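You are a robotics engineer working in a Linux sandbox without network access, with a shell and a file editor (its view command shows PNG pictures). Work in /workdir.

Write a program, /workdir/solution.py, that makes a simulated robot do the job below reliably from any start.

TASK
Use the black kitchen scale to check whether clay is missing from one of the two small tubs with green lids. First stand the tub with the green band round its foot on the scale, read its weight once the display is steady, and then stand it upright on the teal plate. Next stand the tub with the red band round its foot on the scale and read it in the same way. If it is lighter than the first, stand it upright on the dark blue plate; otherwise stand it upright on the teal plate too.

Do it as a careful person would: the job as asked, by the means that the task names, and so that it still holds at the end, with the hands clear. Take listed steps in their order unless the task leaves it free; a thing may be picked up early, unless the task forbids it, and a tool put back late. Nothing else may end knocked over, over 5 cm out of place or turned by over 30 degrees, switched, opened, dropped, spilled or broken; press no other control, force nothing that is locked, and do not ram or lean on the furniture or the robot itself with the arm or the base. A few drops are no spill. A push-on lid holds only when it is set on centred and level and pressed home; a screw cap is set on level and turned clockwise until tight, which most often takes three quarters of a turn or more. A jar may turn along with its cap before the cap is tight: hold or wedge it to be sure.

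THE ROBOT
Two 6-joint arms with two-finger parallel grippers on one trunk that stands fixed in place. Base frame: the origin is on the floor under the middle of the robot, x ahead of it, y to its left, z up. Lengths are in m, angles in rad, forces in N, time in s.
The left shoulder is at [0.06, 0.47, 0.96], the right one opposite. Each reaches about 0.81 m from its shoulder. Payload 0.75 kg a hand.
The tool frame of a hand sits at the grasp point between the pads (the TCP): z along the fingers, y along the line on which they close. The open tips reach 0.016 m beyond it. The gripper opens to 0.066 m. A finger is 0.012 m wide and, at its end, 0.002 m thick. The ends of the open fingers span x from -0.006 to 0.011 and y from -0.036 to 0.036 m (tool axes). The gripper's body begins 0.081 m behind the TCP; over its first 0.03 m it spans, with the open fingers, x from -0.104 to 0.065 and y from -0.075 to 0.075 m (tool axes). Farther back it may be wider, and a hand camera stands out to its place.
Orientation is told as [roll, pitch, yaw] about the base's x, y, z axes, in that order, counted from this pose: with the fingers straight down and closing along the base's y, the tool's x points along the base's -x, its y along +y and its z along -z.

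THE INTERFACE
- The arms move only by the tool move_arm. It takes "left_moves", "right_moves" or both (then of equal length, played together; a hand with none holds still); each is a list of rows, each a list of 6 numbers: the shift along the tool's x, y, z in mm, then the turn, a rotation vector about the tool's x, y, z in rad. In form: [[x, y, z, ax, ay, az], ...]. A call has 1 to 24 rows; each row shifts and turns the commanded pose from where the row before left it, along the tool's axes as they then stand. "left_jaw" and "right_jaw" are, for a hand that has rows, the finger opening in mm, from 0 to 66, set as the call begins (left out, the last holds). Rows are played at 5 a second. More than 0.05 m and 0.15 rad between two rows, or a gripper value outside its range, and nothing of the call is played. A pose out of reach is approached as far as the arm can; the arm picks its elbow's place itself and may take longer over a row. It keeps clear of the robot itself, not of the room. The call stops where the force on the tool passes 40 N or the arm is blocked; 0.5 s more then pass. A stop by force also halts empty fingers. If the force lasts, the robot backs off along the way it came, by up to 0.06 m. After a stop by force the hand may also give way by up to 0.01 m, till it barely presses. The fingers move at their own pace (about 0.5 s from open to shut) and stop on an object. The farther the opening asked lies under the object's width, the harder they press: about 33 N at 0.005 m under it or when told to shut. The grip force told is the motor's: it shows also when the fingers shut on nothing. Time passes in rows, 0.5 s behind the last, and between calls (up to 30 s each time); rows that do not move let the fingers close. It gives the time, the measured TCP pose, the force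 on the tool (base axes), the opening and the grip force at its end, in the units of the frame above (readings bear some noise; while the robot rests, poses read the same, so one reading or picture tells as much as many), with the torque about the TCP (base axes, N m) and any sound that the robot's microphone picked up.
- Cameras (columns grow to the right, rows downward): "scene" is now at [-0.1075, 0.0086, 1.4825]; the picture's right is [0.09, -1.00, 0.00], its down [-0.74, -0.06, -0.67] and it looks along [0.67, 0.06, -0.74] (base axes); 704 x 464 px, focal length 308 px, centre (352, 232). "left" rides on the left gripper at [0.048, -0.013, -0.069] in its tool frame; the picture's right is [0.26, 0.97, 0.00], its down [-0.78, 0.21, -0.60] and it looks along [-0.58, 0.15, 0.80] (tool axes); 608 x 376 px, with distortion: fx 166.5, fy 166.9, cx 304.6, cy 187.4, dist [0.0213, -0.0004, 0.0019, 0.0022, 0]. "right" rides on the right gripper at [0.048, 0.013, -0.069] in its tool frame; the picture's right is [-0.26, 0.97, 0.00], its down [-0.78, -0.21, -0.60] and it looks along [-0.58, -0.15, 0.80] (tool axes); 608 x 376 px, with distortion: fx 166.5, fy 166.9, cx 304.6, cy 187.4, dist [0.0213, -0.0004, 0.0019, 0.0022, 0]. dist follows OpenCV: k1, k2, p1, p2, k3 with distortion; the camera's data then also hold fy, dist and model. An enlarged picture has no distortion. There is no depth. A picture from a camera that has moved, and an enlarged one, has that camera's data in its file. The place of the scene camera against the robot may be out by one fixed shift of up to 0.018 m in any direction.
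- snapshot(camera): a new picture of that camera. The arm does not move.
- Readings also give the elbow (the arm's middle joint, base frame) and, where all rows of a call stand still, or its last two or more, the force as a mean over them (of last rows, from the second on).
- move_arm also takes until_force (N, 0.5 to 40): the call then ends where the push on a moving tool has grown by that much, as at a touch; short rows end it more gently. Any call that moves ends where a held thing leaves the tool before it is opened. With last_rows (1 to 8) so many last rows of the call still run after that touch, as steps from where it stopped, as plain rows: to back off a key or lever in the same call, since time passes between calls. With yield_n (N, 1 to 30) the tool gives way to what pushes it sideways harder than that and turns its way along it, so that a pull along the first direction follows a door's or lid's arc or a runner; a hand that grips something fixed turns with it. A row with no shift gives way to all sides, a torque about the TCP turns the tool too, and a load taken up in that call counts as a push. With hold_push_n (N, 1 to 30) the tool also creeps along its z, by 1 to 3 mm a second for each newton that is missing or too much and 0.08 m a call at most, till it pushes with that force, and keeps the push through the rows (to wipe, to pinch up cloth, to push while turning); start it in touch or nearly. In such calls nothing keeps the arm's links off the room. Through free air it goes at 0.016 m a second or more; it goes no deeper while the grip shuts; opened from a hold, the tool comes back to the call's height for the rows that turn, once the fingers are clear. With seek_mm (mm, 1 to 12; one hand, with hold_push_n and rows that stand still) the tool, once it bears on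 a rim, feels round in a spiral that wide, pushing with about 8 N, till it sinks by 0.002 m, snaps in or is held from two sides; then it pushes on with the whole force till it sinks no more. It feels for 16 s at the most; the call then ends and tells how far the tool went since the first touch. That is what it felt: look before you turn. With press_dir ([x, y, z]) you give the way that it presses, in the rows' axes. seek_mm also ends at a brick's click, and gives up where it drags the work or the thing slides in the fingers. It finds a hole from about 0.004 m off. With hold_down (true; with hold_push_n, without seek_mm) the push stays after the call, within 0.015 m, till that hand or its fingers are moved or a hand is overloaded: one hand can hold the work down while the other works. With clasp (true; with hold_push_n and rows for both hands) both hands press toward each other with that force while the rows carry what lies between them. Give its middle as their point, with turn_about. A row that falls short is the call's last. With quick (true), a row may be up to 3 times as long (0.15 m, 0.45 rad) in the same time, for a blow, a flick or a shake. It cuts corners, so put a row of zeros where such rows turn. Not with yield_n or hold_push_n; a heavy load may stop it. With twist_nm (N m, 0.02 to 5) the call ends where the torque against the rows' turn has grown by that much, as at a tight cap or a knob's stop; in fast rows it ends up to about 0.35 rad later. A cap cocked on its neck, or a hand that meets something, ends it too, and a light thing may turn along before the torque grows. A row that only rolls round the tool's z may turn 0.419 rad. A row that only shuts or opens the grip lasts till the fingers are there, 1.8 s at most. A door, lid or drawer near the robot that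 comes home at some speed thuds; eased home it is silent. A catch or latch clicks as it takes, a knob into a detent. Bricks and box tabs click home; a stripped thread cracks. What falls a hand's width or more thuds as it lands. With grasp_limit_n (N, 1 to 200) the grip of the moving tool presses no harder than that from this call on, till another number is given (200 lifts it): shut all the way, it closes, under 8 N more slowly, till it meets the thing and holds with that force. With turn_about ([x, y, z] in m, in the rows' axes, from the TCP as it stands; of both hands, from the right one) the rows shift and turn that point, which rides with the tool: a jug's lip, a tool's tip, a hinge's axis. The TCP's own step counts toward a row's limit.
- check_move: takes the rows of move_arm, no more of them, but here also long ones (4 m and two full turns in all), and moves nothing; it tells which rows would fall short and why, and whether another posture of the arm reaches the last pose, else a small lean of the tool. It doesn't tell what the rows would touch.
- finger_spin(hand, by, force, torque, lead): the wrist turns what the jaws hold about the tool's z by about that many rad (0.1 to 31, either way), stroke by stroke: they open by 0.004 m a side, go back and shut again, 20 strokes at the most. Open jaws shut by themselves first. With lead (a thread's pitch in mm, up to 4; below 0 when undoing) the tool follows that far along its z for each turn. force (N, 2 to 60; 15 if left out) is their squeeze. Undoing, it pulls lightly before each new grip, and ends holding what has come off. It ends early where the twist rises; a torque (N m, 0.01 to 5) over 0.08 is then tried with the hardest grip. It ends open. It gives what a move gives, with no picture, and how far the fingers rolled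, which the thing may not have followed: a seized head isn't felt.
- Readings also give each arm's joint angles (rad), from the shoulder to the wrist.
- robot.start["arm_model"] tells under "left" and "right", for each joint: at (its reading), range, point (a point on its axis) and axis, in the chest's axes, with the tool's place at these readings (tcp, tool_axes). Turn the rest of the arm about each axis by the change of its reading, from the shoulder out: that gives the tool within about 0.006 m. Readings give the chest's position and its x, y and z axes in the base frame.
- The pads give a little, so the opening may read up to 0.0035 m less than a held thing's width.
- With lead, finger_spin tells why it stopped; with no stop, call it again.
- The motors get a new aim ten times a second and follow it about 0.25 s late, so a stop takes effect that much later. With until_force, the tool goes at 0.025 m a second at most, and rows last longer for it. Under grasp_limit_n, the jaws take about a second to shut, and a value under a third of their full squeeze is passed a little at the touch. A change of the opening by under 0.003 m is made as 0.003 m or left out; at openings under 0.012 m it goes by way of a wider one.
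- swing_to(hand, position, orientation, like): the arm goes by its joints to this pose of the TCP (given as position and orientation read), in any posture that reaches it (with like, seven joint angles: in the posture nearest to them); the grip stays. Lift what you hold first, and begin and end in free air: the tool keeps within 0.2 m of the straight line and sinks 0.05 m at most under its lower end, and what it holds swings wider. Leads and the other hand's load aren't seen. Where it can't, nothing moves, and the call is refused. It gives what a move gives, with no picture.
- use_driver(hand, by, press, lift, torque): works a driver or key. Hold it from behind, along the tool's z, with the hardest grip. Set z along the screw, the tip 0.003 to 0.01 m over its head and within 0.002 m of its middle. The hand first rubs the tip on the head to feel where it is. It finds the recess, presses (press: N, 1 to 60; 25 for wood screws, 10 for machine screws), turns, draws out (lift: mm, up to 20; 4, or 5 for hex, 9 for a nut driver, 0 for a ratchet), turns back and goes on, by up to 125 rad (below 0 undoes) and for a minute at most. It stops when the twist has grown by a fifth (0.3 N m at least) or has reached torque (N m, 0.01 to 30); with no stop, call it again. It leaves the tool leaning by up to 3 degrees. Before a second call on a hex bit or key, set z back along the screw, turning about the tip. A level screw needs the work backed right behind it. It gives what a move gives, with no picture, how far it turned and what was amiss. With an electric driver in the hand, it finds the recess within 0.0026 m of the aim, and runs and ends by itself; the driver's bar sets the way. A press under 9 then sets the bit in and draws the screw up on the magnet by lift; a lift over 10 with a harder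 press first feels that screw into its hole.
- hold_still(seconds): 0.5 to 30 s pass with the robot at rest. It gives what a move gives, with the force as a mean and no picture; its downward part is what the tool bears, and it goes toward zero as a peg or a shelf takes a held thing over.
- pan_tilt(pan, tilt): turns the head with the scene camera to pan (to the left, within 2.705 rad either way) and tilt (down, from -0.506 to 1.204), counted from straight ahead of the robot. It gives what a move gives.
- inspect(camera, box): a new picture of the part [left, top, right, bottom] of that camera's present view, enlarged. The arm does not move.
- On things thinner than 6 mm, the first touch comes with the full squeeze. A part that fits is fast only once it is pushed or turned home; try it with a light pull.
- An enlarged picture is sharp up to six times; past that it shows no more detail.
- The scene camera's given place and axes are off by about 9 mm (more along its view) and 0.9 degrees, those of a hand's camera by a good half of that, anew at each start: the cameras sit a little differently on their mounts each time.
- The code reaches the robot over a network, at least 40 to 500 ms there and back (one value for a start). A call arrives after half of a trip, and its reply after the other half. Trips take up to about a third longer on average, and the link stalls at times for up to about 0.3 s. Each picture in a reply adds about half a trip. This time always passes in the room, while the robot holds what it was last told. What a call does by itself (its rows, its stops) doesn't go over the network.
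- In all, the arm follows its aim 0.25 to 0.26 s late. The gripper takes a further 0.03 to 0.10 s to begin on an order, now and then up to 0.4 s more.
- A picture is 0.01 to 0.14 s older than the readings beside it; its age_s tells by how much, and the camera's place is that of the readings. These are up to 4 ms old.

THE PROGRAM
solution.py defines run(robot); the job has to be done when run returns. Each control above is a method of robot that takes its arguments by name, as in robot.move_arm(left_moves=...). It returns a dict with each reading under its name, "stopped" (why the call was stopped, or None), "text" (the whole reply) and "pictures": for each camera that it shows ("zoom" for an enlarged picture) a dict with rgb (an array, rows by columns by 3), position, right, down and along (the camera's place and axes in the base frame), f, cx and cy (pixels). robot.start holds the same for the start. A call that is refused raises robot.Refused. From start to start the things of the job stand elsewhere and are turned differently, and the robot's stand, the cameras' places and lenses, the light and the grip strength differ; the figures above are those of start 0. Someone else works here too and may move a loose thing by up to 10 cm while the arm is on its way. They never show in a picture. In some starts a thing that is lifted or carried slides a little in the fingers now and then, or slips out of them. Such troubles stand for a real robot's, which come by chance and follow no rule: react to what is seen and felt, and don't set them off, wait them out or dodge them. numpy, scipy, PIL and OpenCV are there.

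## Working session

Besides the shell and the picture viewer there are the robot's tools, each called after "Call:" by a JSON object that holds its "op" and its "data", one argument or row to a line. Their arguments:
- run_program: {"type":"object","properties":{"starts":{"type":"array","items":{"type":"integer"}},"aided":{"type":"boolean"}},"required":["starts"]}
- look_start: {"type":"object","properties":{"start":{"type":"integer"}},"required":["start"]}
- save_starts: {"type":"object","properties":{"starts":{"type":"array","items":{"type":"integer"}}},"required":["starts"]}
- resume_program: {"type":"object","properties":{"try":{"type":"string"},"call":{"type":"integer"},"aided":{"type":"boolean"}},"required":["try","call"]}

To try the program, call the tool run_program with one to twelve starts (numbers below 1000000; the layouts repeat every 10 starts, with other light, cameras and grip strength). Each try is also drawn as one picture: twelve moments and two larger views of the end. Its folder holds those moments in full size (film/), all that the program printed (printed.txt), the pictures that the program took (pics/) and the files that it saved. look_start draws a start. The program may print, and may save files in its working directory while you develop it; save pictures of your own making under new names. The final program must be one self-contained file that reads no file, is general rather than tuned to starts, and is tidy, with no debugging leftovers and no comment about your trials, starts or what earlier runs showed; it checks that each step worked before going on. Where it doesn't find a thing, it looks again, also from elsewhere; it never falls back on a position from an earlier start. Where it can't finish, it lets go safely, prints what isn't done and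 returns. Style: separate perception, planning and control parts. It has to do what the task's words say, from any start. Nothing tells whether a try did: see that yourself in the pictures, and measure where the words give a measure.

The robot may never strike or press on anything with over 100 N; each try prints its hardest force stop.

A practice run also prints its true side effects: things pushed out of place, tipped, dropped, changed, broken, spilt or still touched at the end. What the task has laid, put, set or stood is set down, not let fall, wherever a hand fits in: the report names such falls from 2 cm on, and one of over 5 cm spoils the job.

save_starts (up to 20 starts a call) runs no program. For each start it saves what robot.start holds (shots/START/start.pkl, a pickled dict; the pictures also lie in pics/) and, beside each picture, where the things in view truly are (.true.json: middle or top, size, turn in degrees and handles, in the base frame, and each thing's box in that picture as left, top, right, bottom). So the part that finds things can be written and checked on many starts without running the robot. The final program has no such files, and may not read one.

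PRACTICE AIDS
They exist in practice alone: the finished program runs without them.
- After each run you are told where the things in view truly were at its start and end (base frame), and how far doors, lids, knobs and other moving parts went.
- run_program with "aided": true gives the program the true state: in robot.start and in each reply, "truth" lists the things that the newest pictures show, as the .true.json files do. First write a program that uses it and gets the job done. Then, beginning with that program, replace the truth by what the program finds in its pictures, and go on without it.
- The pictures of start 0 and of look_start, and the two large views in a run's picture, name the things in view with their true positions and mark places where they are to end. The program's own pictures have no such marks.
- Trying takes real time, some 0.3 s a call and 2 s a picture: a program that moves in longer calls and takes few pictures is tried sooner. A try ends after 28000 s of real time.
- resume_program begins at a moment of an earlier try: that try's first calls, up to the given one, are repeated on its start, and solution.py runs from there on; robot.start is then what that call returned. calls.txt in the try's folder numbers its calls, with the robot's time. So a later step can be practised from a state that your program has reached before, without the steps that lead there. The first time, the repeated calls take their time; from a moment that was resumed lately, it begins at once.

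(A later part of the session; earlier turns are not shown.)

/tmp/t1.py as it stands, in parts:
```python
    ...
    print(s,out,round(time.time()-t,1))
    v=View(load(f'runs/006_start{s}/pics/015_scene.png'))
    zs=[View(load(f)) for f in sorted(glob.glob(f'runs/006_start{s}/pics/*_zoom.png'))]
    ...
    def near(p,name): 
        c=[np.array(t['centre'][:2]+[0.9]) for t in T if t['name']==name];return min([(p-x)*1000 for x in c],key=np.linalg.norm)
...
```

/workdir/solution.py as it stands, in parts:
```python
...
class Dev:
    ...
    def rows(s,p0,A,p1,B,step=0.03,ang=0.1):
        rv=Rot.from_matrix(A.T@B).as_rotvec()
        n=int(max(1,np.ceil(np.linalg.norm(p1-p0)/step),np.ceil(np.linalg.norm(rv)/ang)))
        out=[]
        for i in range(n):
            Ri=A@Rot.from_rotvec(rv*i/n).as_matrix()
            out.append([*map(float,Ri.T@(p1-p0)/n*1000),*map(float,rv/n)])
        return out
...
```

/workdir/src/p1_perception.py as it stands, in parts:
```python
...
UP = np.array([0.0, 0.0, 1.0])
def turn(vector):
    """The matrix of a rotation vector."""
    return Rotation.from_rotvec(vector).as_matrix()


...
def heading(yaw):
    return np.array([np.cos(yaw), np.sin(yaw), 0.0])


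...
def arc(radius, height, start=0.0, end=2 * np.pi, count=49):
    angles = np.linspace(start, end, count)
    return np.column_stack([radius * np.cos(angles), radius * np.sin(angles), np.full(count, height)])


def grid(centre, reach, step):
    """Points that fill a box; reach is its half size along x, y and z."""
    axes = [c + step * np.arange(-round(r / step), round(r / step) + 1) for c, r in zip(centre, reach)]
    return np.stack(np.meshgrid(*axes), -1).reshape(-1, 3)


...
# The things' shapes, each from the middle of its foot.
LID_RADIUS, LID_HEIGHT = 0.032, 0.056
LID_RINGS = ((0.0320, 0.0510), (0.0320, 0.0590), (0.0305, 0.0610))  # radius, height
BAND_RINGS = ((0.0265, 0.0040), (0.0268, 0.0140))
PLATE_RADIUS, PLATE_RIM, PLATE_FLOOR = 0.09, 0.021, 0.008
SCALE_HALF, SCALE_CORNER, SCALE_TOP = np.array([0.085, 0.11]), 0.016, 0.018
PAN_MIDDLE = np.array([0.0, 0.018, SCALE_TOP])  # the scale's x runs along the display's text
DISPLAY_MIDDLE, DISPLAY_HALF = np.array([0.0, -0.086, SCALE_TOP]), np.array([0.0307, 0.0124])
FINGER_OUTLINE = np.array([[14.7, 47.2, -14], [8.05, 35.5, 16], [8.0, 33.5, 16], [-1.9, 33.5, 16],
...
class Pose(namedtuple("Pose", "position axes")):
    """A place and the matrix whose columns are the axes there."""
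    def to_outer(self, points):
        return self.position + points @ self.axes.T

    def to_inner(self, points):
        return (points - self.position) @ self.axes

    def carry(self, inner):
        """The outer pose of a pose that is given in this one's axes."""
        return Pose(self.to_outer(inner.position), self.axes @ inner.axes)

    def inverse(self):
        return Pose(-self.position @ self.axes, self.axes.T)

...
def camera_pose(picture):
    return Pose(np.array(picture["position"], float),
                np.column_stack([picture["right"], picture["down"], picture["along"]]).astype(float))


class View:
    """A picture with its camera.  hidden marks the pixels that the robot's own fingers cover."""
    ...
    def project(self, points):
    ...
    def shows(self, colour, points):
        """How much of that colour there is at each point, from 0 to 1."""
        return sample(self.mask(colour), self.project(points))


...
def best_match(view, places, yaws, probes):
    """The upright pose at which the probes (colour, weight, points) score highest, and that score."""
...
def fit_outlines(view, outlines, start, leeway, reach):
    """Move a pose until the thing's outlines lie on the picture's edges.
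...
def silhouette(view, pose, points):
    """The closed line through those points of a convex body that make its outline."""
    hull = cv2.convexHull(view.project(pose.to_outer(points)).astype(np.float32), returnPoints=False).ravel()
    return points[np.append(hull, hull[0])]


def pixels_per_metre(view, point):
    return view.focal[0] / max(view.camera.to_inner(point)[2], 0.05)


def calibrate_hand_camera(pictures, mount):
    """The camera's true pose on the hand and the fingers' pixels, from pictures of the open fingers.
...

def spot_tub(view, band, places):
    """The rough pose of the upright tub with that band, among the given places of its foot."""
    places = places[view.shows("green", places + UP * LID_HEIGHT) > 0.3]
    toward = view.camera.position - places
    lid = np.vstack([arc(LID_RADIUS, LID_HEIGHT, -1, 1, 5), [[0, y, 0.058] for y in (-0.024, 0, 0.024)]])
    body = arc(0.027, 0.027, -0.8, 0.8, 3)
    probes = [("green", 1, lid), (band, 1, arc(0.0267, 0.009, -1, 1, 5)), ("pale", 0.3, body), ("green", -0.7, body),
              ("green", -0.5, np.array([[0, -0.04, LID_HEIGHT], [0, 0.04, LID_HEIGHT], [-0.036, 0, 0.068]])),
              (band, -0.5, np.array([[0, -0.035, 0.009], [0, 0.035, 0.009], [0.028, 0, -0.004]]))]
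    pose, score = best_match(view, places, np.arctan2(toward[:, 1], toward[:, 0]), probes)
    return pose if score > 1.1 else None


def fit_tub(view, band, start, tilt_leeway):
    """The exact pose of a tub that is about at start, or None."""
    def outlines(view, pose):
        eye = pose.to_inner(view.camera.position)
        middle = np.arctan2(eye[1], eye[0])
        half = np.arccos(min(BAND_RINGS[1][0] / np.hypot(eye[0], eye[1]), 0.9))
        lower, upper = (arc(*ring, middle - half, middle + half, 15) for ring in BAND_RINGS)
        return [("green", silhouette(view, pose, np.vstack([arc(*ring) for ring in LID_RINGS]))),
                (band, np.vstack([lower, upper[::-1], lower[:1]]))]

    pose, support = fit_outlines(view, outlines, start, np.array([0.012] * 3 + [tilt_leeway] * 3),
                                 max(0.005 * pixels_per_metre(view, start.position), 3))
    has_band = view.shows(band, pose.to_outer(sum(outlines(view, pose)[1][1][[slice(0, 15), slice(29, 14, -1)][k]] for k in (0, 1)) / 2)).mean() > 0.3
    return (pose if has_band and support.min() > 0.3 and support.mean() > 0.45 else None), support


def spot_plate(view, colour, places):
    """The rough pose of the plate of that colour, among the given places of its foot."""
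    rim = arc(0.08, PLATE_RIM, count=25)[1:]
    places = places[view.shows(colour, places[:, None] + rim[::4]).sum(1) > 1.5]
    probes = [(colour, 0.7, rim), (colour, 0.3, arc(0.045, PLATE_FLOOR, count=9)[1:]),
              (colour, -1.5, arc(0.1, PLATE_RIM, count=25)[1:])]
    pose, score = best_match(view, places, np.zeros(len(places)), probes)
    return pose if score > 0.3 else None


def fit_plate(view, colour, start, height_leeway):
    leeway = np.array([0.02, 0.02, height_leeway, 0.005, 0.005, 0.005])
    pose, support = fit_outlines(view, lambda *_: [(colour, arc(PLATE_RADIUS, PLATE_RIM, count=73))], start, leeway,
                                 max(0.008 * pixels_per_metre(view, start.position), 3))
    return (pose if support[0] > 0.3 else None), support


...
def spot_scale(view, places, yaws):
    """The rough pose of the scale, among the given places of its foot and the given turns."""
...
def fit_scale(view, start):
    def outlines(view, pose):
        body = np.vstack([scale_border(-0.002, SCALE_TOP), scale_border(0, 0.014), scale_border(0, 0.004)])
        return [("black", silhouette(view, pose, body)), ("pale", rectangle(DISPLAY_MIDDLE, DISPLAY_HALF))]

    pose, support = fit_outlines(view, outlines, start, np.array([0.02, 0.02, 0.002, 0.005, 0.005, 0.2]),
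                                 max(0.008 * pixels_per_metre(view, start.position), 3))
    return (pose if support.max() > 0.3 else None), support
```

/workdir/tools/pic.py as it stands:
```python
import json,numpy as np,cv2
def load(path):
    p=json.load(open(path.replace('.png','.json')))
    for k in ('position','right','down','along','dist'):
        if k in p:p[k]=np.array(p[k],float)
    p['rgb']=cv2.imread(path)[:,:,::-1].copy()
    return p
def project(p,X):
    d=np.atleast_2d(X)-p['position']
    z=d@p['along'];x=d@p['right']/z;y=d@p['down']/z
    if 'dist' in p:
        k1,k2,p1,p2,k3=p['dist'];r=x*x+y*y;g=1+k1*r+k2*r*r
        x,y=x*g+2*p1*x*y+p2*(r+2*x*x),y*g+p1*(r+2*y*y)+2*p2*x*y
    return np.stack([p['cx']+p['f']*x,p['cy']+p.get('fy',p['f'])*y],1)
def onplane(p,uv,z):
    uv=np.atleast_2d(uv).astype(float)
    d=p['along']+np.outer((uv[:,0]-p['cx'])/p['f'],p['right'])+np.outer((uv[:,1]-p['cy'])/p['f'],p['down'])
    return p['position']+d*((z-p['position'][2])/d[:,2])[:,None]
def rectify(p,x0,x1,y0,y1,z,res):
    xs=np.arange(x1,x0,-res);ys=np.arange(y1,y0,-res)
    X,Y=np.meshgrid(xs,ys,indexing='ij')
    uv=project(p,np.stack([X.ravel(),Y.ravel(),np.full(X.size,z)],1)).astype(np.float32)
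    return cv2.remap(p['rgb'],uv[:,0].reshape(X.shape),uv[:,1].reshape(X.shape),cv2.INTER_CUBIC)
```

View /tmp/a.png

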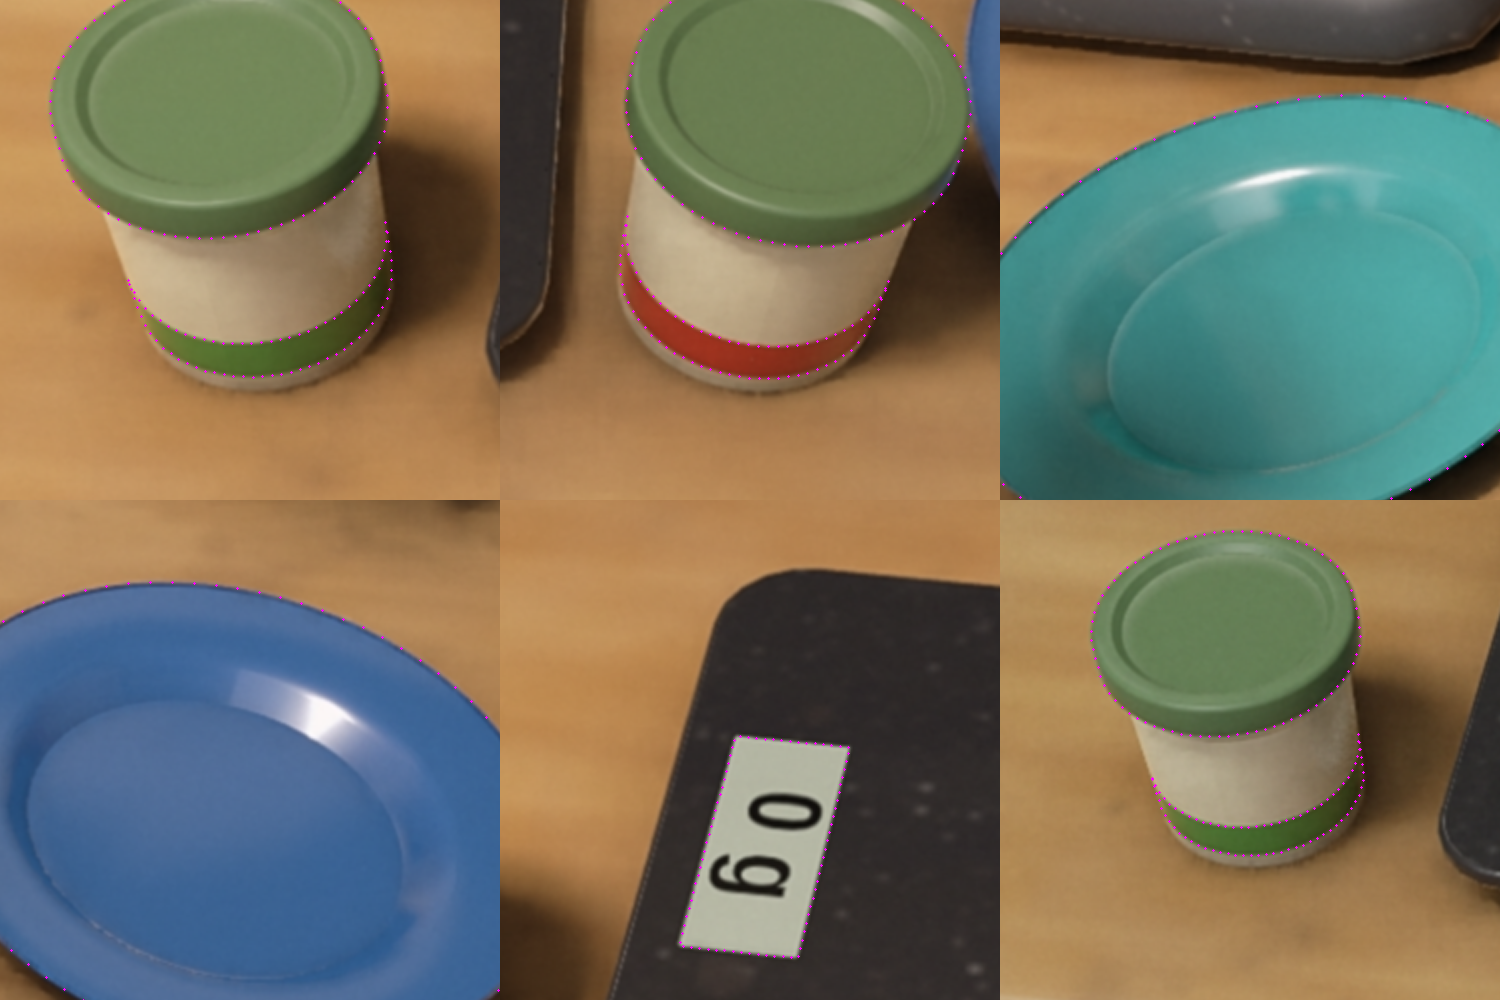

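```bash
cd /workdir; python3 - <<'EOF'
s=open('src/p1_perception.py').read()
s=s.replace("""LID_RADIUS, LID_HEIGHT = 0.032, 0.056
LID_RINGS = ((0.0320, 0.0510), (0.0320, 0.0590), (0.0305, 0.0610))  # radius, height
BAND_RINGS = ((0.0265, 0.0040), (0.0268, 0.0140))
PLATE_RADIUS, PLATE_RIM, PLATE_FLOOR = 0.09, 0.021, 0.008""","""LID_RADIUS, LID_HEIGHT = 0.0311, 0.056
LID_RINGS = ((LID_RADIUS, 0.0521), (LID_RADIUS, 0.0596))  # radius, height
BAND_RADIUS, BAND_HEIGHT = 0.0257, 0.011
BAND_RINGS = ((0.0255, 0.0060), (0.0259, 0.0163))
PLATE_RADIUS, PLATE_RIM, PLATE_FLOOR = 0.09, 0.018, 0.008""")
s=s.replace("np.array([0.0, -0.086, SCALE_TOP]), np.array([0.0307, 0.0124])","np.array([0.0, -0.0867, SCALE_TOP]), np.array([0.0301, 0.0122])")
a=s.index("def spot_tub");b=s.index("def spot_plate")
s=s[:a]+'''def spot_tub(view, band, places):
    """The rough pose of the upright tub with that band, among the given places of its foot."""
    places = places[view.shows("green", places + UP * LID_HEIGHT) > 0.3]
    toward = view.camera.position - places
    lid = np.vstack([arc(LID_RADIUS, LID_HEIGHT, -1, 1, 5), [[0, y, LID_HEIGHT] for y in (-0.024, 0, 0.024)]])
    body = arc(0.027, 0.03, -0.8, 0.8, 3)
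    probes = [("green", 1, lid), (band, 1, arc(BAND_RADIUS, BAND_HEIGHT, -1, 1, 5)),
              ("pale", 0.3, body), ("green", -0.7, body),
              ("green", -0.5, np.array([[0, -0.039, LID_HEIGHT], [0, 0.039, LID_HEIGHT], [-0.035, 0, 0.067]])),
              (band, -0.5, np.array([[0, -0.034, BAND_HEIGHT], [0, 0.034, BAND_HEIGHT], [0.027, 0, -0.002]]))]
    pose, score = best_match(view, places, np.arctan2(toward[:, 1], toward[:, 0]), probes)
    return pose if score > 1.1 else None


def near_side(view, pose, radius, height, share=1.0):
    """The part of a ring round a tub that faces the camera."""
    eye = pose.to_inner(view.camera.position)
    middle, half = np.arctan2(eye[1], eye[0]), share * np.arccos(min(radius / np.hypot(eye[0], eye[1]), 0.9))
    return arc(radius, height, middle - half, middle + half, 15)


def fit_tub(view, band, start, tilt_leeway):
    """The exact pose of a tub that is about at start, or None."""
    def outlines(view, pose):
        lower, upper = (near_side(view, pose, *ring) for ring in BAND_RINGS)
        return [("green", silhouette(view, pose, np.vstack([arc(*ring) for ring in LID_RINGS]))),
                (band, np.vstack([lower, upper[::-1], lower[:1]]))]

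    pose, support = fit_outlines(view, outlines, start, np.array([0.012] * 3 + [tilt_leeway] * 3),
                                 max(0.007 * pixels_per_metre(view, start.position), 3))
    has_band = view.shows(band, pose.to_outer(near_side(view, pose, BAND_RADIUS, BAND_HEIGHT, 0.8))).mean() > 0.3
    return (pose if has_band and support.min() > 0.25 and support.mean() > 0.45 else None), support


'''+s[b:]
open('src/p1_perception.py','w').write(s)
s=open('/tmp/t1.py').read()
s=s.replace("load(f'runs/006_start{s}/pics/015_scene.png')","load(sorted(glob.glob(f'runs/006_start{s}/pics/*_scene.png'))[-1])")
open('/tmp/t1.py','w').write(s)
EOF
python3 /tmp/t1.py | cut -c1-130
```

```text
1 [array([ 7.1,  0.2, -7.6]), array([-1.3, -1.6,  0.7])] 0.4
    teal [-23. -13.   0.] [-18.6  -4.4  -5.3] [100.]
    blue [-32.  -4.   0.] [-20.   -7.7 -10.6] [100.]
    green [-10. -10. -12.] None [38.3 30. ]
    red [-22.  -6.  -4.] [-21.5  -6.6  -7.1] [93.3 90. ]
    scale [-20.   0.  -8.] [-17.6  -6.9  -7.9] -179.8 [100.   81.7] [0.1 0.1 0.1]
2 [array([-0.1,  1.9, -0.2]), array([-7.8,  2.6,  1.5])] 0.3
    teal [ 3. 17.  0.] [ 2.4 18.3  2. ] [100.]
    blue [-2. 14.  0.] [ 5.9 16.1 -3.6] [98.3]
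    green [ 6.  16.  -0.8] [ 2.  16.9  1.7] [96.7 81.7]
    red [ 6.  18.  -4.8] [ 4.  16.6 -1.9] [96.7 93.3]
    scale [10.  20.  -0.8] [ 7.  16.9 -0.4] -179.3 [96.7 81.7] [0.1 0.1 0.1]
3 [array([ 2.7, -2.4, -5.3]), array([ 5. ,  0.7, -1.2])] 0.3
    teal [9. 4. 0.] [14.2  9.2 -1.2] [100.]
    blue [-2.  8.  0.] [10.9  5.8 -9.4] [100.]
    green [18.  12.  -9.3] [11.4  7.3 -2.2] [100.   83.3]
    red [14.   6.  -9.3] [ 9.3  7.  -5.7] [96.7 88.3]
    scale [20.  10.  -5.3] [15.1  6.8 -5.6] -180.0 [100.   81.7] [0.1 0.1 0.1]
4 [array([ 4.7, -3.2, -8. ]), array([-3.8, -0.7, -4.3])] 0.3
    teal [-9.  0.  0.] [  1.4  10.1 -12.1] [100.]
    blue [-4. 10.  0.] [  7.4   8.1 -10.7] [95.]
    green [ 0.  10.  -7.4] [  1.7   8.8 -10.1] [100.   83.3]
    red [ 12.    8.  -15.4] [ 4.4  8.4 -9.1] [95.  93.3]
    scale [  0.   10.  -11.4] [  8.2   9.  -12. ] -179.1 [100.   81.7] [0.1 0.1 0.1]
5 [array([-1.4,  0.8,  2.4]), array([  6.1,  -4.2, -14.8])] 0.3
    teal [-17. -40.   0.] [  9.1 -21.4 -30.3] [100.]
    blue [ -8. -16.   0.] [  7.3 -24.1 -13.6] [96.7]
    green [ 22. -26. -22.] None [50.  21.7]
    red [ 10. -22. -18.] [  6.3 -23.1 -15.3] [95.  93.3]
    scale [ 10. -20. -22.] [ 11.4 -23.2 -22.3] -179.8 [100.   81.7] [0.1 0.1 0.1]
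6 [array([-0.6,  1.4, -4.7]), array([-3.5, -2.1, -0.5])] 0.3
    teal [-8. 10.  0.] [ 3.7 20.2 -9.9] [100.]
    blue [ 2. 20.  0.] [13.  18.2 -9.8] [100.]
    green [ 12.   24.  -13.8] [ 5.1 18.8 -8.7] [100.  80.]
    red [ 16.   18.  -13.8] [ 9.1 18.3 -8.4] [100.  90.]
    scale [10.  20.  -9.8] [ 12.6  19.4 -10.3] -178.5 [100. 100.] [0.1 0.1 0.1]
7 [array([-3.5, -3.6, -1. ]), array([-3.7,  0.2, -4.2])] 0.3
    teal [-23. -25.   0.] [ -4.3 -11.5 -17.7] [100.]
    blue [-26.  -8.   0.] [-10.1 -14.3 -15.8] [96.7]
    green [ -2.   -6.  -20.7] [ -6.9 -12.4 -15.8] [100.  85.]
    red [ -2.  -12.  -20.7] [-10.6 -12.8 -13.6] [98.3 90. ]
    scale [-10.  -10.  -16.7] [ -4.1 -13.4 -17.6] 179.8 [100.   81.7] [0.1 0.1 0.1]
8 [array([-0.7,  0.1, -6.6]), array([-4.6, -7.4,  2.3])] 0.3
    teal [-10.  30.   0.] [-6.  26.9 -4. ] [100.]
    blue [ 2. 22.  0.] [ 6.4 24.2 -1.9] [96.7]
    green [ 0.  26.  -2.9] [-5.1 24.4 -1.9] [96.7 85. ]
    red [ 8.  24.  -6.9] [ 1.2 24.  -0.4] [95.  91.7]
    scale [ 0.  30.  -2.9] [ 2.1 25.3 -2.8] -178.2 [ 91.7 100. ] [0.1 0.1 0.1]
9 [array([ 9.2,  1.5, -0.7]), array([ 6.5,  1.5, -9.5])] 0.3
    teal [ -6. -11.   0.] [ 0.9 -2.8 -5.4] [100.]
    blue [-2. -8.  0.] [ 6.  -5.2 -4.7] [95.]
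    green [ 6.  -2.  -9.1] [ 0.9 -4.4 -3.6] [100.   83.3]
    red [10.  -4.  -9.1] [ 3.2 -4.6 -3.2] [95. 90.]
    scale [10.   0.  -5.1] [ 7.2 -4.3 -5.7] -179.3 [100.   83.3] [0.1 0.1 0.1]
13 [array([-0.7, -0.8,  5.4]), array([ 4.9,  4.5, -5.7])] 0.3
    teal [ -3. -20.   0.] [  6.6 -11.3  -6.9] [100.]
    blue [ 22. -16.   0.] [ 11.3 -13.2  11.8] [98.3]
    green [10.  -8.  -1.6] [  6.8 -12.5   0.1] [100.  85.]
    red [ 18.  -14.   -1.6] [  8.7 -12.8   8.9] [95.  91.7]
    scale [ 20.  -10.    2.4] [ 13.2 -12.2   3.1] -179.1 [100.   81.7] [0.1 0.1 0.1]
16 [array([-2.9, -1.3, -1.2]), array([-0.2, -0. ,  5.7])] 0.3
    teal [-14. -20.   0.] [  7.   -1.1 -23.9] [100.]
    blue [-16.   2.   0.] [  9.4  -4.  -21.1] [100.]
    green [  4.    0.  -18.5] [  5.8  -3.  -20.8] [100.  85.]
    red [  8.   -2.  -18.5] [  7.2  -3.5 -19.3] [95.  91.7]
    scale [ 10.    0.  -22.5] [ 10.6  -3.3 -22.2] -179.2 [98.3 81.7] [0.1 0.1 0.1]
18 [array([-4.4, -1.1,  4.6]), array([ 9.5, -0.9, -1.9])] 0.3
    teal [  2. -18.   0.] [ 17.3 -10.1 -18. ] [100.]
    blue [-4. -8.  0.] [ 15.6 -13.1 -16.5] [96.7]
    green [ 16.  -10.  -13.2] [ 14.3 -11.6 -15.3] [100.  85.]
    red [ 20.  -12.  -21.2] [ 14.  -12.1 -15.1] [95.  91.7]
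    scale [ 20.  -10.  -17.2] [ 20.4 -11.9 -18.3] -179.9 [100.   81.7] [0.1 0.1 0.1]
```

```bash
cd /workdir; python3 - <<'EOF'
s=open('src/p1_perception.py').read()
s=s.replace("support.mean() > 0.45 else None), support","support.mean() > 0.45 else None)").replace("return (pose if has_band and support.min() > 0.25 and support.mean() > 0.45 else None)","return pose if has_band and support.min() > 0.25 and support.mean() > 0.45 else None")
s=s.replace("return (pose if support[0] > 0.3 else None), support","return pose if support[0] > 0.3 else None")
s=s.replace("return (pose if support.max() > 0.3 else None), support","return pose if support.max() > 0.3 else None")
s+='''

def yaw_of(pose):
    return np.arctan2(pose.axes[1, 0], pose.axes[0, 0])


def lean_of(pose):
    return np.arccos(np.clip(pose.axes[2, 2], -1, 1))


class Lookout:
    """Finds things with the scene camera: roughly in the whole view, exactly in an enlarged one."""

    COUNTER = (np.array([0.47, 0.0, 0.9]), (0.27, 0.7, 0))  # the middle and reach of the first search

    def __init__(self, link):
        self.link = link
        self.view = None
        self.counter_height = self.COUNTER[0][2]

    def refresh(self):
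        self.view = View(self.link.picture("scene"))

    def enlarged(self, point, radius):
        middle = self.view.project(point)
        half = max(radius * pixels_per_metre(self.view, point) / self.view.size[1], 1 / 12) * self.view.size
        half = np.minimum(half, self.view.size / 2)
        middle = np.clip(middle, half, self.view.size - half)
        return View(self.link.enlarged("scene", np.round([*(middle - half), *(middle + half)])))

    def places(self, step, near=None, reach=0.13):
        if near is None:
            return grid([*self.COUNTER[0][:2], self.counter_height], self.COUNTER[1], step)
        return grid([*near[:2], self.counter_height], (reach, reach, 0), step)

    def plate(self, colour, near=None):
        rough = spot_plate(self.view, colour, self.places(0.005, near))
        return rough and fit_plate(self.enlarged(rough.position, 0.125), colour, rough, 0.03 if near is None else 0.008)

    def scale(self, before=None):
        if before is None:
            rough = spot_scale(self.view, self.places(0.01), np.linspace(-np.pi, np.pi, 48, endpoint=False))
        else:
            rough = spot_scale(self.view, self.places(0.007, before.position), yaw_of(before) + np.linspace(-0.6, 0.6, 13))
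        return rough and fit_scale(self.view, rough)

    def tub(self, band):
        """A tub that stands on the counter, on a plate or on the scale."""
        places = self.places(0.004)
        rough = spot_tub(self.view, band, np.vstack([places + UP * rise for rise in (0, PLATE_FLOOR, SCALE_TOP)]))
        return rough and self.tub_near(band, rough.position)

    def tub_near(self, band, foot):
        view = self.enlarged(foot + UP * 0.03, 0.075)
        rough = spot_tub(view, band, grid(foot, (0.03, 0.03, 0.005), 0.0025))
        return rough and fit_tub(view, band, rough, 0.04)

    def display(self, scale):
        return self.enlarged(scale.to_outer(DISPLAY_MIDDLE), 0.04)
'''
open('src/p1_perception.py','w').write(s)
EOF
cat > src/p2_planning.py <<'EOF'


# ======================================================================================
# Planning
# ======================================================================================

SHOULDERS = {"left": np.array([0.06, 0.47, 0.96]), "right": np.array([0.06, -0.47, 0.96])}
FINGERS_DOWN = np.diag([-1.0, 1.0, -1.0])
HAND_LENGTH = 0.2  # from the wrist to the grasp point
EASY_REACH, FULL_REACH = 0.555, 0.59  # from the shoulder to the wrist
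TILTS = np.radians([36, 40, 44, 48])  # of the fingers, forward from straight down
LID_IN_HAND = np.array([-0.001, 0.0, -0.014])  # the fingers gape widest behind their tips
APPROACH = ((0.085, 0.055), (0.045, 0.015), (0.022, 0.004), (0.010, 0.0), (0.0, 0.0))  # behind and above the grip
CARRY_HEIGHT = 0.038  # of a tub's foot over the counter: clear of rims, yet low


def hand_axes(yaw, tilt):
    return Rotation.from_euler("ZY", [yaw, -tilt]).as_matrix() @ FINGERS_DOWN


def bearing(side, point):
    """The direction from a shoulder to a point."""
    offset = point - SHOULDERS[side]
    return np.arctan2(offset[1], offset[0])


def rest_pose(side, tilt=0.6, height=1.08):
    """A pose out of the scene camera's way."""
    yaw = 0.3 * np.sign(SHOULDERS[side][1])
    return Pose(np.append((SHOULDERS[side] + 0.24 * heading(yaw))[:2], height), hand_axes(yaw, tilt))


def grip_pose(lid, yaw, tilt, behind=0.0, above=0.0):
    """The hand's pose when it holds a lid that is at the given point, or is still short of it."""
    axes = hand_axes(yaw, tilt)
    return Pose(lid - axes @ LID_IN_HAND - behind * heading(yaw) + above * UP, axes)


def stretch(side, foot, tilt):
    """How far from the shoulder the wrist is when the hand carries a tub over that place."""
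    hand = grip_pose(foot + UP * (LID_HEIGHT + 0.025), bearing(side, foot), tilt)
    return np.linalg.norm(hand.to_outer(-HAND_LENGTH * UP) - SHOULDERS[side])


def plan_carry(source, target):
    """The arm and the least tilt with which both places are in reach, or None."""
    for limit in (EASY_REACH, FULL_REACH):
        for tilt in TILTS if limit == EASY_REACH else TILTS[-1:]:
            need, side = min((max(stretch(side, source, tilt), stretch(side, target, tilt)), side) for side in SHOULDERS)
            if need <= limit:
                return side, tilt
    return None


def rows_between(start, goal, step):
    """Rows that lead straight from one pose to another, in steps of that length at most."""
    shift = goal.position - start.position
    spin = Rotation.from_matrix(start.axes.T @ goal.axes).as_rotvec()
    if np.linalg.norm(spin) < 0.02:
        spin = np.zeros(3)
    count = int(np.ceil(max(np.linalg.norm(shift) / step, np.linalg.norm(spin) / min(4 * step, 0.12), 1)))
    return [[*map(float, 1000 * shift @ start.axes @ turn(spin * k / count) / count), *map(float, spin / count)]
            for k in range(count)]
EOF
cat > src/p3_control.py <<'EOF'


# ======================================================================================
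# Control
# ======================================================================================

OPEN_JAW = 66
GRIP_FORCE = 15


class Setback(Exception):
    """A step didn't work; it may be tried again after a fresh look."""


class Link:
    """The robot's controls and its newest readings."""

    def __init__(self, robot):
        self.robot = robot
        self.readings = robot.start

    def move(self, **orders):
        self.readings = self.robot.move_arm(**orders)
        return self.readings["stopped"]

    def wait(self, seconds):
        self.readings = self.robot.hold_still(seconds=seconds)

    def picture(self, camera):
        return self.robot.snapshot(camera=camera)["pictures"][camera]

    def enlarged(self, camera, box):
        return self.robot.inspect(camera=camera, box=[int(edge) for edge in box])["pictures"]["zoom"]


class Arm:
    """One arm with its gripper and hand camera."""

    def __init__(self, link, side):
        self.link, self.side = link, side
        self.first_picture = link.robot.start["pictures"].get(side) or link.picture(side)
        self.mount = self.pose.inverse().carry(camera_pose(self.first_picture))
        self.hidden = None
        self.scene_offset = np.zeros(3)  # from the scene camera's places to this arm's

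    def reading(self, name):
        return self.link.readings[f"{self.side}_{name}"]

    @property
    def pose(self):
        axes = Rotation.from_euler("xyz", self.reading("orientation")).as_matrix() @ FINGERS_DOWN
        return Pose(np.array(self.reading("position"), float), axes)

    def play(self, rows, jaw=None, **limits):
        for first in range(0, len(rows), 24):
            orders = {f"{self.side}_moves": rows[first:first + 24], **limits}
            if jaw is not None:
                orders[f"{self.side}_jaw"] = jaw
            stopped = self.link.move(**orders)
            if stopped:
                raise Setback(f"the {self.side} arm was stopped: {stopped}")

    def go(self, goal, step=0.03, within=None):
        """Move to a pose.  The soft joints leave a lag, which is made up until it is within the given length."""
        for _ in range(1 if within is None else 3):
            self.play(rows_between(self.pose, goal, step))
            note('   go',self.side,(self.pose.position-goal.position)*1000,self.reading('ft_force'),self.reading('finger_gap'),level=2)
            if within is None or np.linalg.norm(goal.position - self.pose.position) < within:
                break

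    def shift(self, offset, step=0.015, within=None):
        self.go(Pose(self.pose.position + offset, self.pose.axes), step, within)

    def open(self):
        self.play([[0.0] * 6] * 3, jaw=OPEN_JAW)

    def shut(self):
        self.play([[0.0] * 6] * 5, jaw=0, grasp_limit_n=GRIP_FORCE)

    def holds_tub(self):
        return 0.048 < self.reading("finger_gap") < 0.0645

    def view(self):
        picture = self.link.picture(self.side)
        return View(picture, self.pose.carry(self.mount), self.hidden)

    def calibrate(self):
        """Find how the camera truly sits on the hand, from the open fingers against changing backgrounds."""
        pictures = [self.first_picture]
        for tilt, height in ((0.0, 1.12), (0.6, 1.08), (1.2, 1.18), (0.3, 1.15)):
            self.play(rows_between(self.pose, rest_pose(self.side, tilt, height), 0.04), jaw=OPEN_JAW)
            pictures.append(self.link.picture(self.side))
            found = len(pictures) > 2 and calibrate_hand_camera(pictures, self.mount)
            if found:
                self.mount, self.hidden = found
                return
        raise Setback(f"the {self.side} camera doesn't show the fingers")

    def sight_tub(self, band, foot, reach):
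        """The pose of the tub whose foot is expected at that place, by the hand camera; or None."""
        view = self.view()
        rough = spot_tub(view, band, grid(foot, (reach, reach, reach), max(reach / 10, 0.002)))
        return rough and fit_tub(view, band, rough, 0.1)


class Job:
    def __init__(self, robot):
        self.link = Link(robot)
        self.lookout = Lookout(self.link)
        self.arms = {side: Arm(self.link, side) for side in SHOULDERS}

    def prepare(self):
        for arm in self.arms.values():
            arm.calibrate()
        self.lookout.refresh()
        self.plates = {colour: self.lookout.plate(colour) for colour in ("teal", "blue")}
        self.lookout.counter_height = np.mean([plate.position[2] for plate in self.plates.values()])
        self.scale = self.lookout.scale()

    def target(self, name):
        if name == "scale":
            self.scale = self.lookout.scale(self.scale) or self.scale
            return self.scale.to_outer(PAN_MIDDLE)
        self.plates[name] = self.lookout.plate(name, self.plates[name].position) or self.plates[name]
        return self.plates[name].position + UP * PLATE_FLOOR

    def pick(self, arm, band, seen, tilt):
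        lid = seen.position + arm.scene_offset + UP * LID_HEIGHT
        yaw = bearing(arm.side, lid)
        arm.go(grip_pose(lid, yaw, tilt, 0.11, 0.11), 0.04)
        station, reach = 0, 0.04
        arm.go(grip_pose(lid, yaw, tilt, *APPROACH[0]))
        for _ in range(14):
            tub = arm.sight_tub(band, lid - UP * LID_HEIGHT, reach)
            if tub is None:
                raise Setback(f"the {band} tub isn't where it was")
            lid, reach = tub.to_outer(UP * LID_HEIGHT), 0.016
            miss = (grip_pose(lid, yaw, tilt, *APPROACH[station]).position - arm.pose.position) @ turn(UP * yaw)
            note('station',station,'miss',miss*1000,'lid',lid*1000,'axis',np.degrees(tub.axes[:,2]@turn(UP*yaw))[:2],'inhand',arm.pose.to_inner(lid)*1000)
            if np.all(np.abs(miss) < TOLERANCES[station]):
                station += 1
                if station == len(APPROACH):
                    break
            arm.go(grip_pose(lid, yaw, tilt, *APPROACH[station]), 0.012)
        else:
            raise Setback("the hand doesn't line up with the tub")
        arm.scene_offset = lid - UP * LID_HEIGHT - seen.position
        arm.shut()
        note('grip',arm.reading('finger_gap'),arm.reading('grasp_force'),'offset',arm.scene_offset*1000)
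        if not arm.holds_tub():
            raise Setback("the grip missed")
        return yaw


TOLERANCES = ((0.03, 0.03, 0.03), (0.012, 0.005, 0.009), (0.008, 0.002, 0.007), (0.006, 0.0018, 0.006), (0.002, 0.002, 0.005))
EOF
cat > src/dev_head.py <<'EOF'


np.set_printoptions(precision=1,suppress=True,linewidth=200)
_LOG=open('log.txt','w')
def note(*a,level=1):
    print(*a,file=_LOG,flush=True)
EOF
cat > src/dev_a.py <<'EOF'


def run(robot):
    j=Job(robot);j.prepare();L=j.lookout
    def inhand(arm,band,tag):
        t=arm.sight_tub(band,arm.pose.to_outer(LID_IN_HAND)-UP*LID_HEIGHT,0.016)
        note(tag,t and (arm.pose.to_inner(t.to_outer(UP*LID_HEIGHT))*1000,np.degrees(t.axes[:,2]@turn(UP*bearing(arm.side,t.position)))[:2]),arm.reading('finger_gap'),arm.reading('grasp_force'))
    for band,dest in (('green','scale'),('green','teal'),('red','scale'),('red','blue')):
        L.refresh();seen=L.tub(band);tg=j.target(dest)
        side,tilt=plan_carry(seen.position,tg);arm=j.arms[side]
        note('====',band,dest,side,np.degrees(tilt),seen.position*1000,tg*1000,'t',j.link.readings['t'])
        j.pick(arm,band,seen,tilt)
        inhand(arm,band,'gripped')
        rise=L.counter_height+CARRY_HEIGHT-seen.position[2]
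        arm.shift(UP*rise,within=0.004)
        inhand(arm,band,'lifted')
        lid0=arm.pose.to_outer(LID_IN_HAND)
        foot=np.append(tg[:2],L.counter_height+CARRY_HEIGHT);lid1=foot+arm.scene_offset+UP*LID_HEIGHT
        n=int(np.ceil(np.linalg.norm(lid1-lid0)/0.1))
        for k in range(1,n+1):
            p=lid0+(lid1-lid0)*k/n;arm.go(grip_pose(p,bearing(side,p),tilt),0.015)
        inhand(arm,band,'hover')
        L.refresh();tg2=j.target(dest);h=L.tub_near(band,arm.pose.to_outer(LID_IN_HAND)-UP*LID_HEIGHT-arm.scene_offset)
        note('target again',(tg2-tg)*1000,'held by scene',h and ((h.position-tg2)*1000,np.degrees(h.axes[:2,2])),'by arm',(arm.pose.to_outer(LID_IN_HAND)-UP*LID_HEIGHT-arm.scene_offset-tg2)*1000)
        z0=tg[2]+arm.scene_offset[2]+LID_HEIGHT
        for k in range(22):
            arm.shift(-UP*0.003)
            gap=arm.pose.to_outer(LID_IN_HAND)[2]-z0
            note('down',k,round(gap*1000,1),arm.reading('ft_force'),arm.reading('finger_gap'))
            if dest=='scale' and band=='red' and gap<0.004: L.display(j.scale)
            if arm.reading('ft_force')[2]>19: break
        inhand(arm,band,'pressed')
        for k in range(3):
            arm.shift(UP*0.003)
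            note('up',k,round((arm.pose.to_outer(LID_IN_HAND)[2]-z0)*1000,1),arm.reading('ft_force'))
            if dest=='scale' and band=='red': L.display(j.scale)
        arm.open();inhand(arm,band,'opened')
        yaw=bearing(side,arm.pose.position)
        arm.shift(-0.06*heading(yaw),0.012)
        arm.shift(-0.04*heading(yaw)+UP*0.09,0.03)
        arm.go(rest_pose(side),0.04)
        if dest=='scale':
            for k in range(2): L.display(j.scale)
    L.refresh()
    print('done',j.link.readings['t'])
EOF
cat src/p1_perception.py src/p2_planning.py src/p3_control.py src/dev_head.py src/dev_a.py > solution.py; python3 -c "import ast;ast.parse(open('solution.py').read())"
```

```text
(no output)
```

Call:
{"op": "run_program", "data": {
  "starts": [0]
}}

```text
start 0: the program ran to its end; ended at 214 s after 246 calls; force stops 0; side effects: none; picture: runs/007_start0/film.png
truly, at the start (base frame, m): modelling clay tub middle [0.38, 0.19, 0.929], turned 90.0 degrees; kitchen scale pan top [0.43, 0.012, 0.918], turned 180.0 degrees; side plate middle [0.375, 0.369, 0.911], turned -5.0 degrees; modelling clay tub middle [0.38, -0.12, 0.929], turned 90.0 degrees; side plate middle [0.43, -0.25, 0.911], turned 90.0 degrees; lid middle [0.38, 0.19, 0.956], turned 90.0 degrees; lid middle [0.38, -0.12, 0.956], turned 90.0 degrees; kitchen scale tare button middle [0.375, 0.116, 0.919], slid to -0.0 (shut 0.0, open 0.002); kitchen scale middle [0.43, 0.03, 0.909], turned 180.0 degrees; rice cooker heat dial middle [0.583, 0.11, 0.952], turned to 210.0 degrees (shut 210.0, open 0.0); rice cooker lid middle [0.713, 0.11, 1.115], turned -90.0 degrees; slow cooker heat dial middle [0.583, -0.32, 0.952], turned to 210.0 degrees (shut 210.0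, open 0.0); rice cooker middle [0.713, 0.11, 0.995], turned -90.0 degrees; side plate middle [0.435, -0.45, 0.911], turned 90.0 degrees
truly, at the end (base frame, m): modelling clay tub middle [0.373, 0.373, 0.934], turned 131.0 degrees; kitchen scale pan top [0.405, 0.031, 0.918], turned -164.0 degrees; side plate middle [0.375, 0.369, 0.911], turned -5.0 degrees; modelling clay tub middle [0.436, -0.253, 0.934], turned 70.0 degrees; side plate middle [0.429, -0.252, 0.911], turned 89.0 degrees; crust crumb middle [0.395, -0.58, 0.903], turned 165.0 degrees; lid middle [0.373, 0.373, 0.961], turned 131.0 degrees; crust crumb middle [0.41, -0.625, 0.903], turned 50.0 degrees; crust crumb middle [0.44, -0.6, 0.903], turned 100.0 degrees; side plate middle [0.435, -0.45, 0.911], turned 90.0 degrees; sponge middle [0.41, 0.67, 0.916]; crust crumb middle [0.455, -0.64, 0.903], turned -140.0 degrees; stirring stick middle [0.366, -0.75, 0.904], turned 90.0 degrees; stand mixer beater middle [0.6, 0.52, 1.031], turned to 0.0 degrees (shut 0.0, open 180.0); mixer bowl middle [0.6, 0.502, 1.016], turned -90.0 degrees; cereal bowl middle [0.45, -0.8, 0.929], turned 90.0 degrees
truly, parts that move: kitchen scale tare button slides from 0 (shut) to 2 (open) mm: -0 at the start, -0 to -0 on the way, -0 at the end; rice cooker heat dial turns from 210 (shut) to 0 (open) degrees: 210 at the start, 210 to 210 on the way, 210 at the end; slow cooker heat dial turns from 210 (shut) to 0 (open) degrees: 210 at the start, 210 to 210 on the way, 210 at the end; stand mixer head turns from 0 (shut) to 50 (open) degrees: -0 at the start, -0 to -0 on the way, -0 at the end; stand mixer beater turns from 0 (shut) to 180 (open) degrees: 0 at the start, 0 to 0 on the way, 0 at the end; left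 top counter drawer slides from 0 (shut) to 390 (open) mm: 0 at the start, 0 to 0 on the way, 0 at the end; sandwich press plate turns from 0 (shut) to 100 (open) degrees: -0 at the start, -0 to -0 on the way, -0 at the end; utensil drawer slides from 0 (shut) to 390 (open) mm: 0 at the start, 0 to 0 on the way, 0 at the end
done 214.0
```

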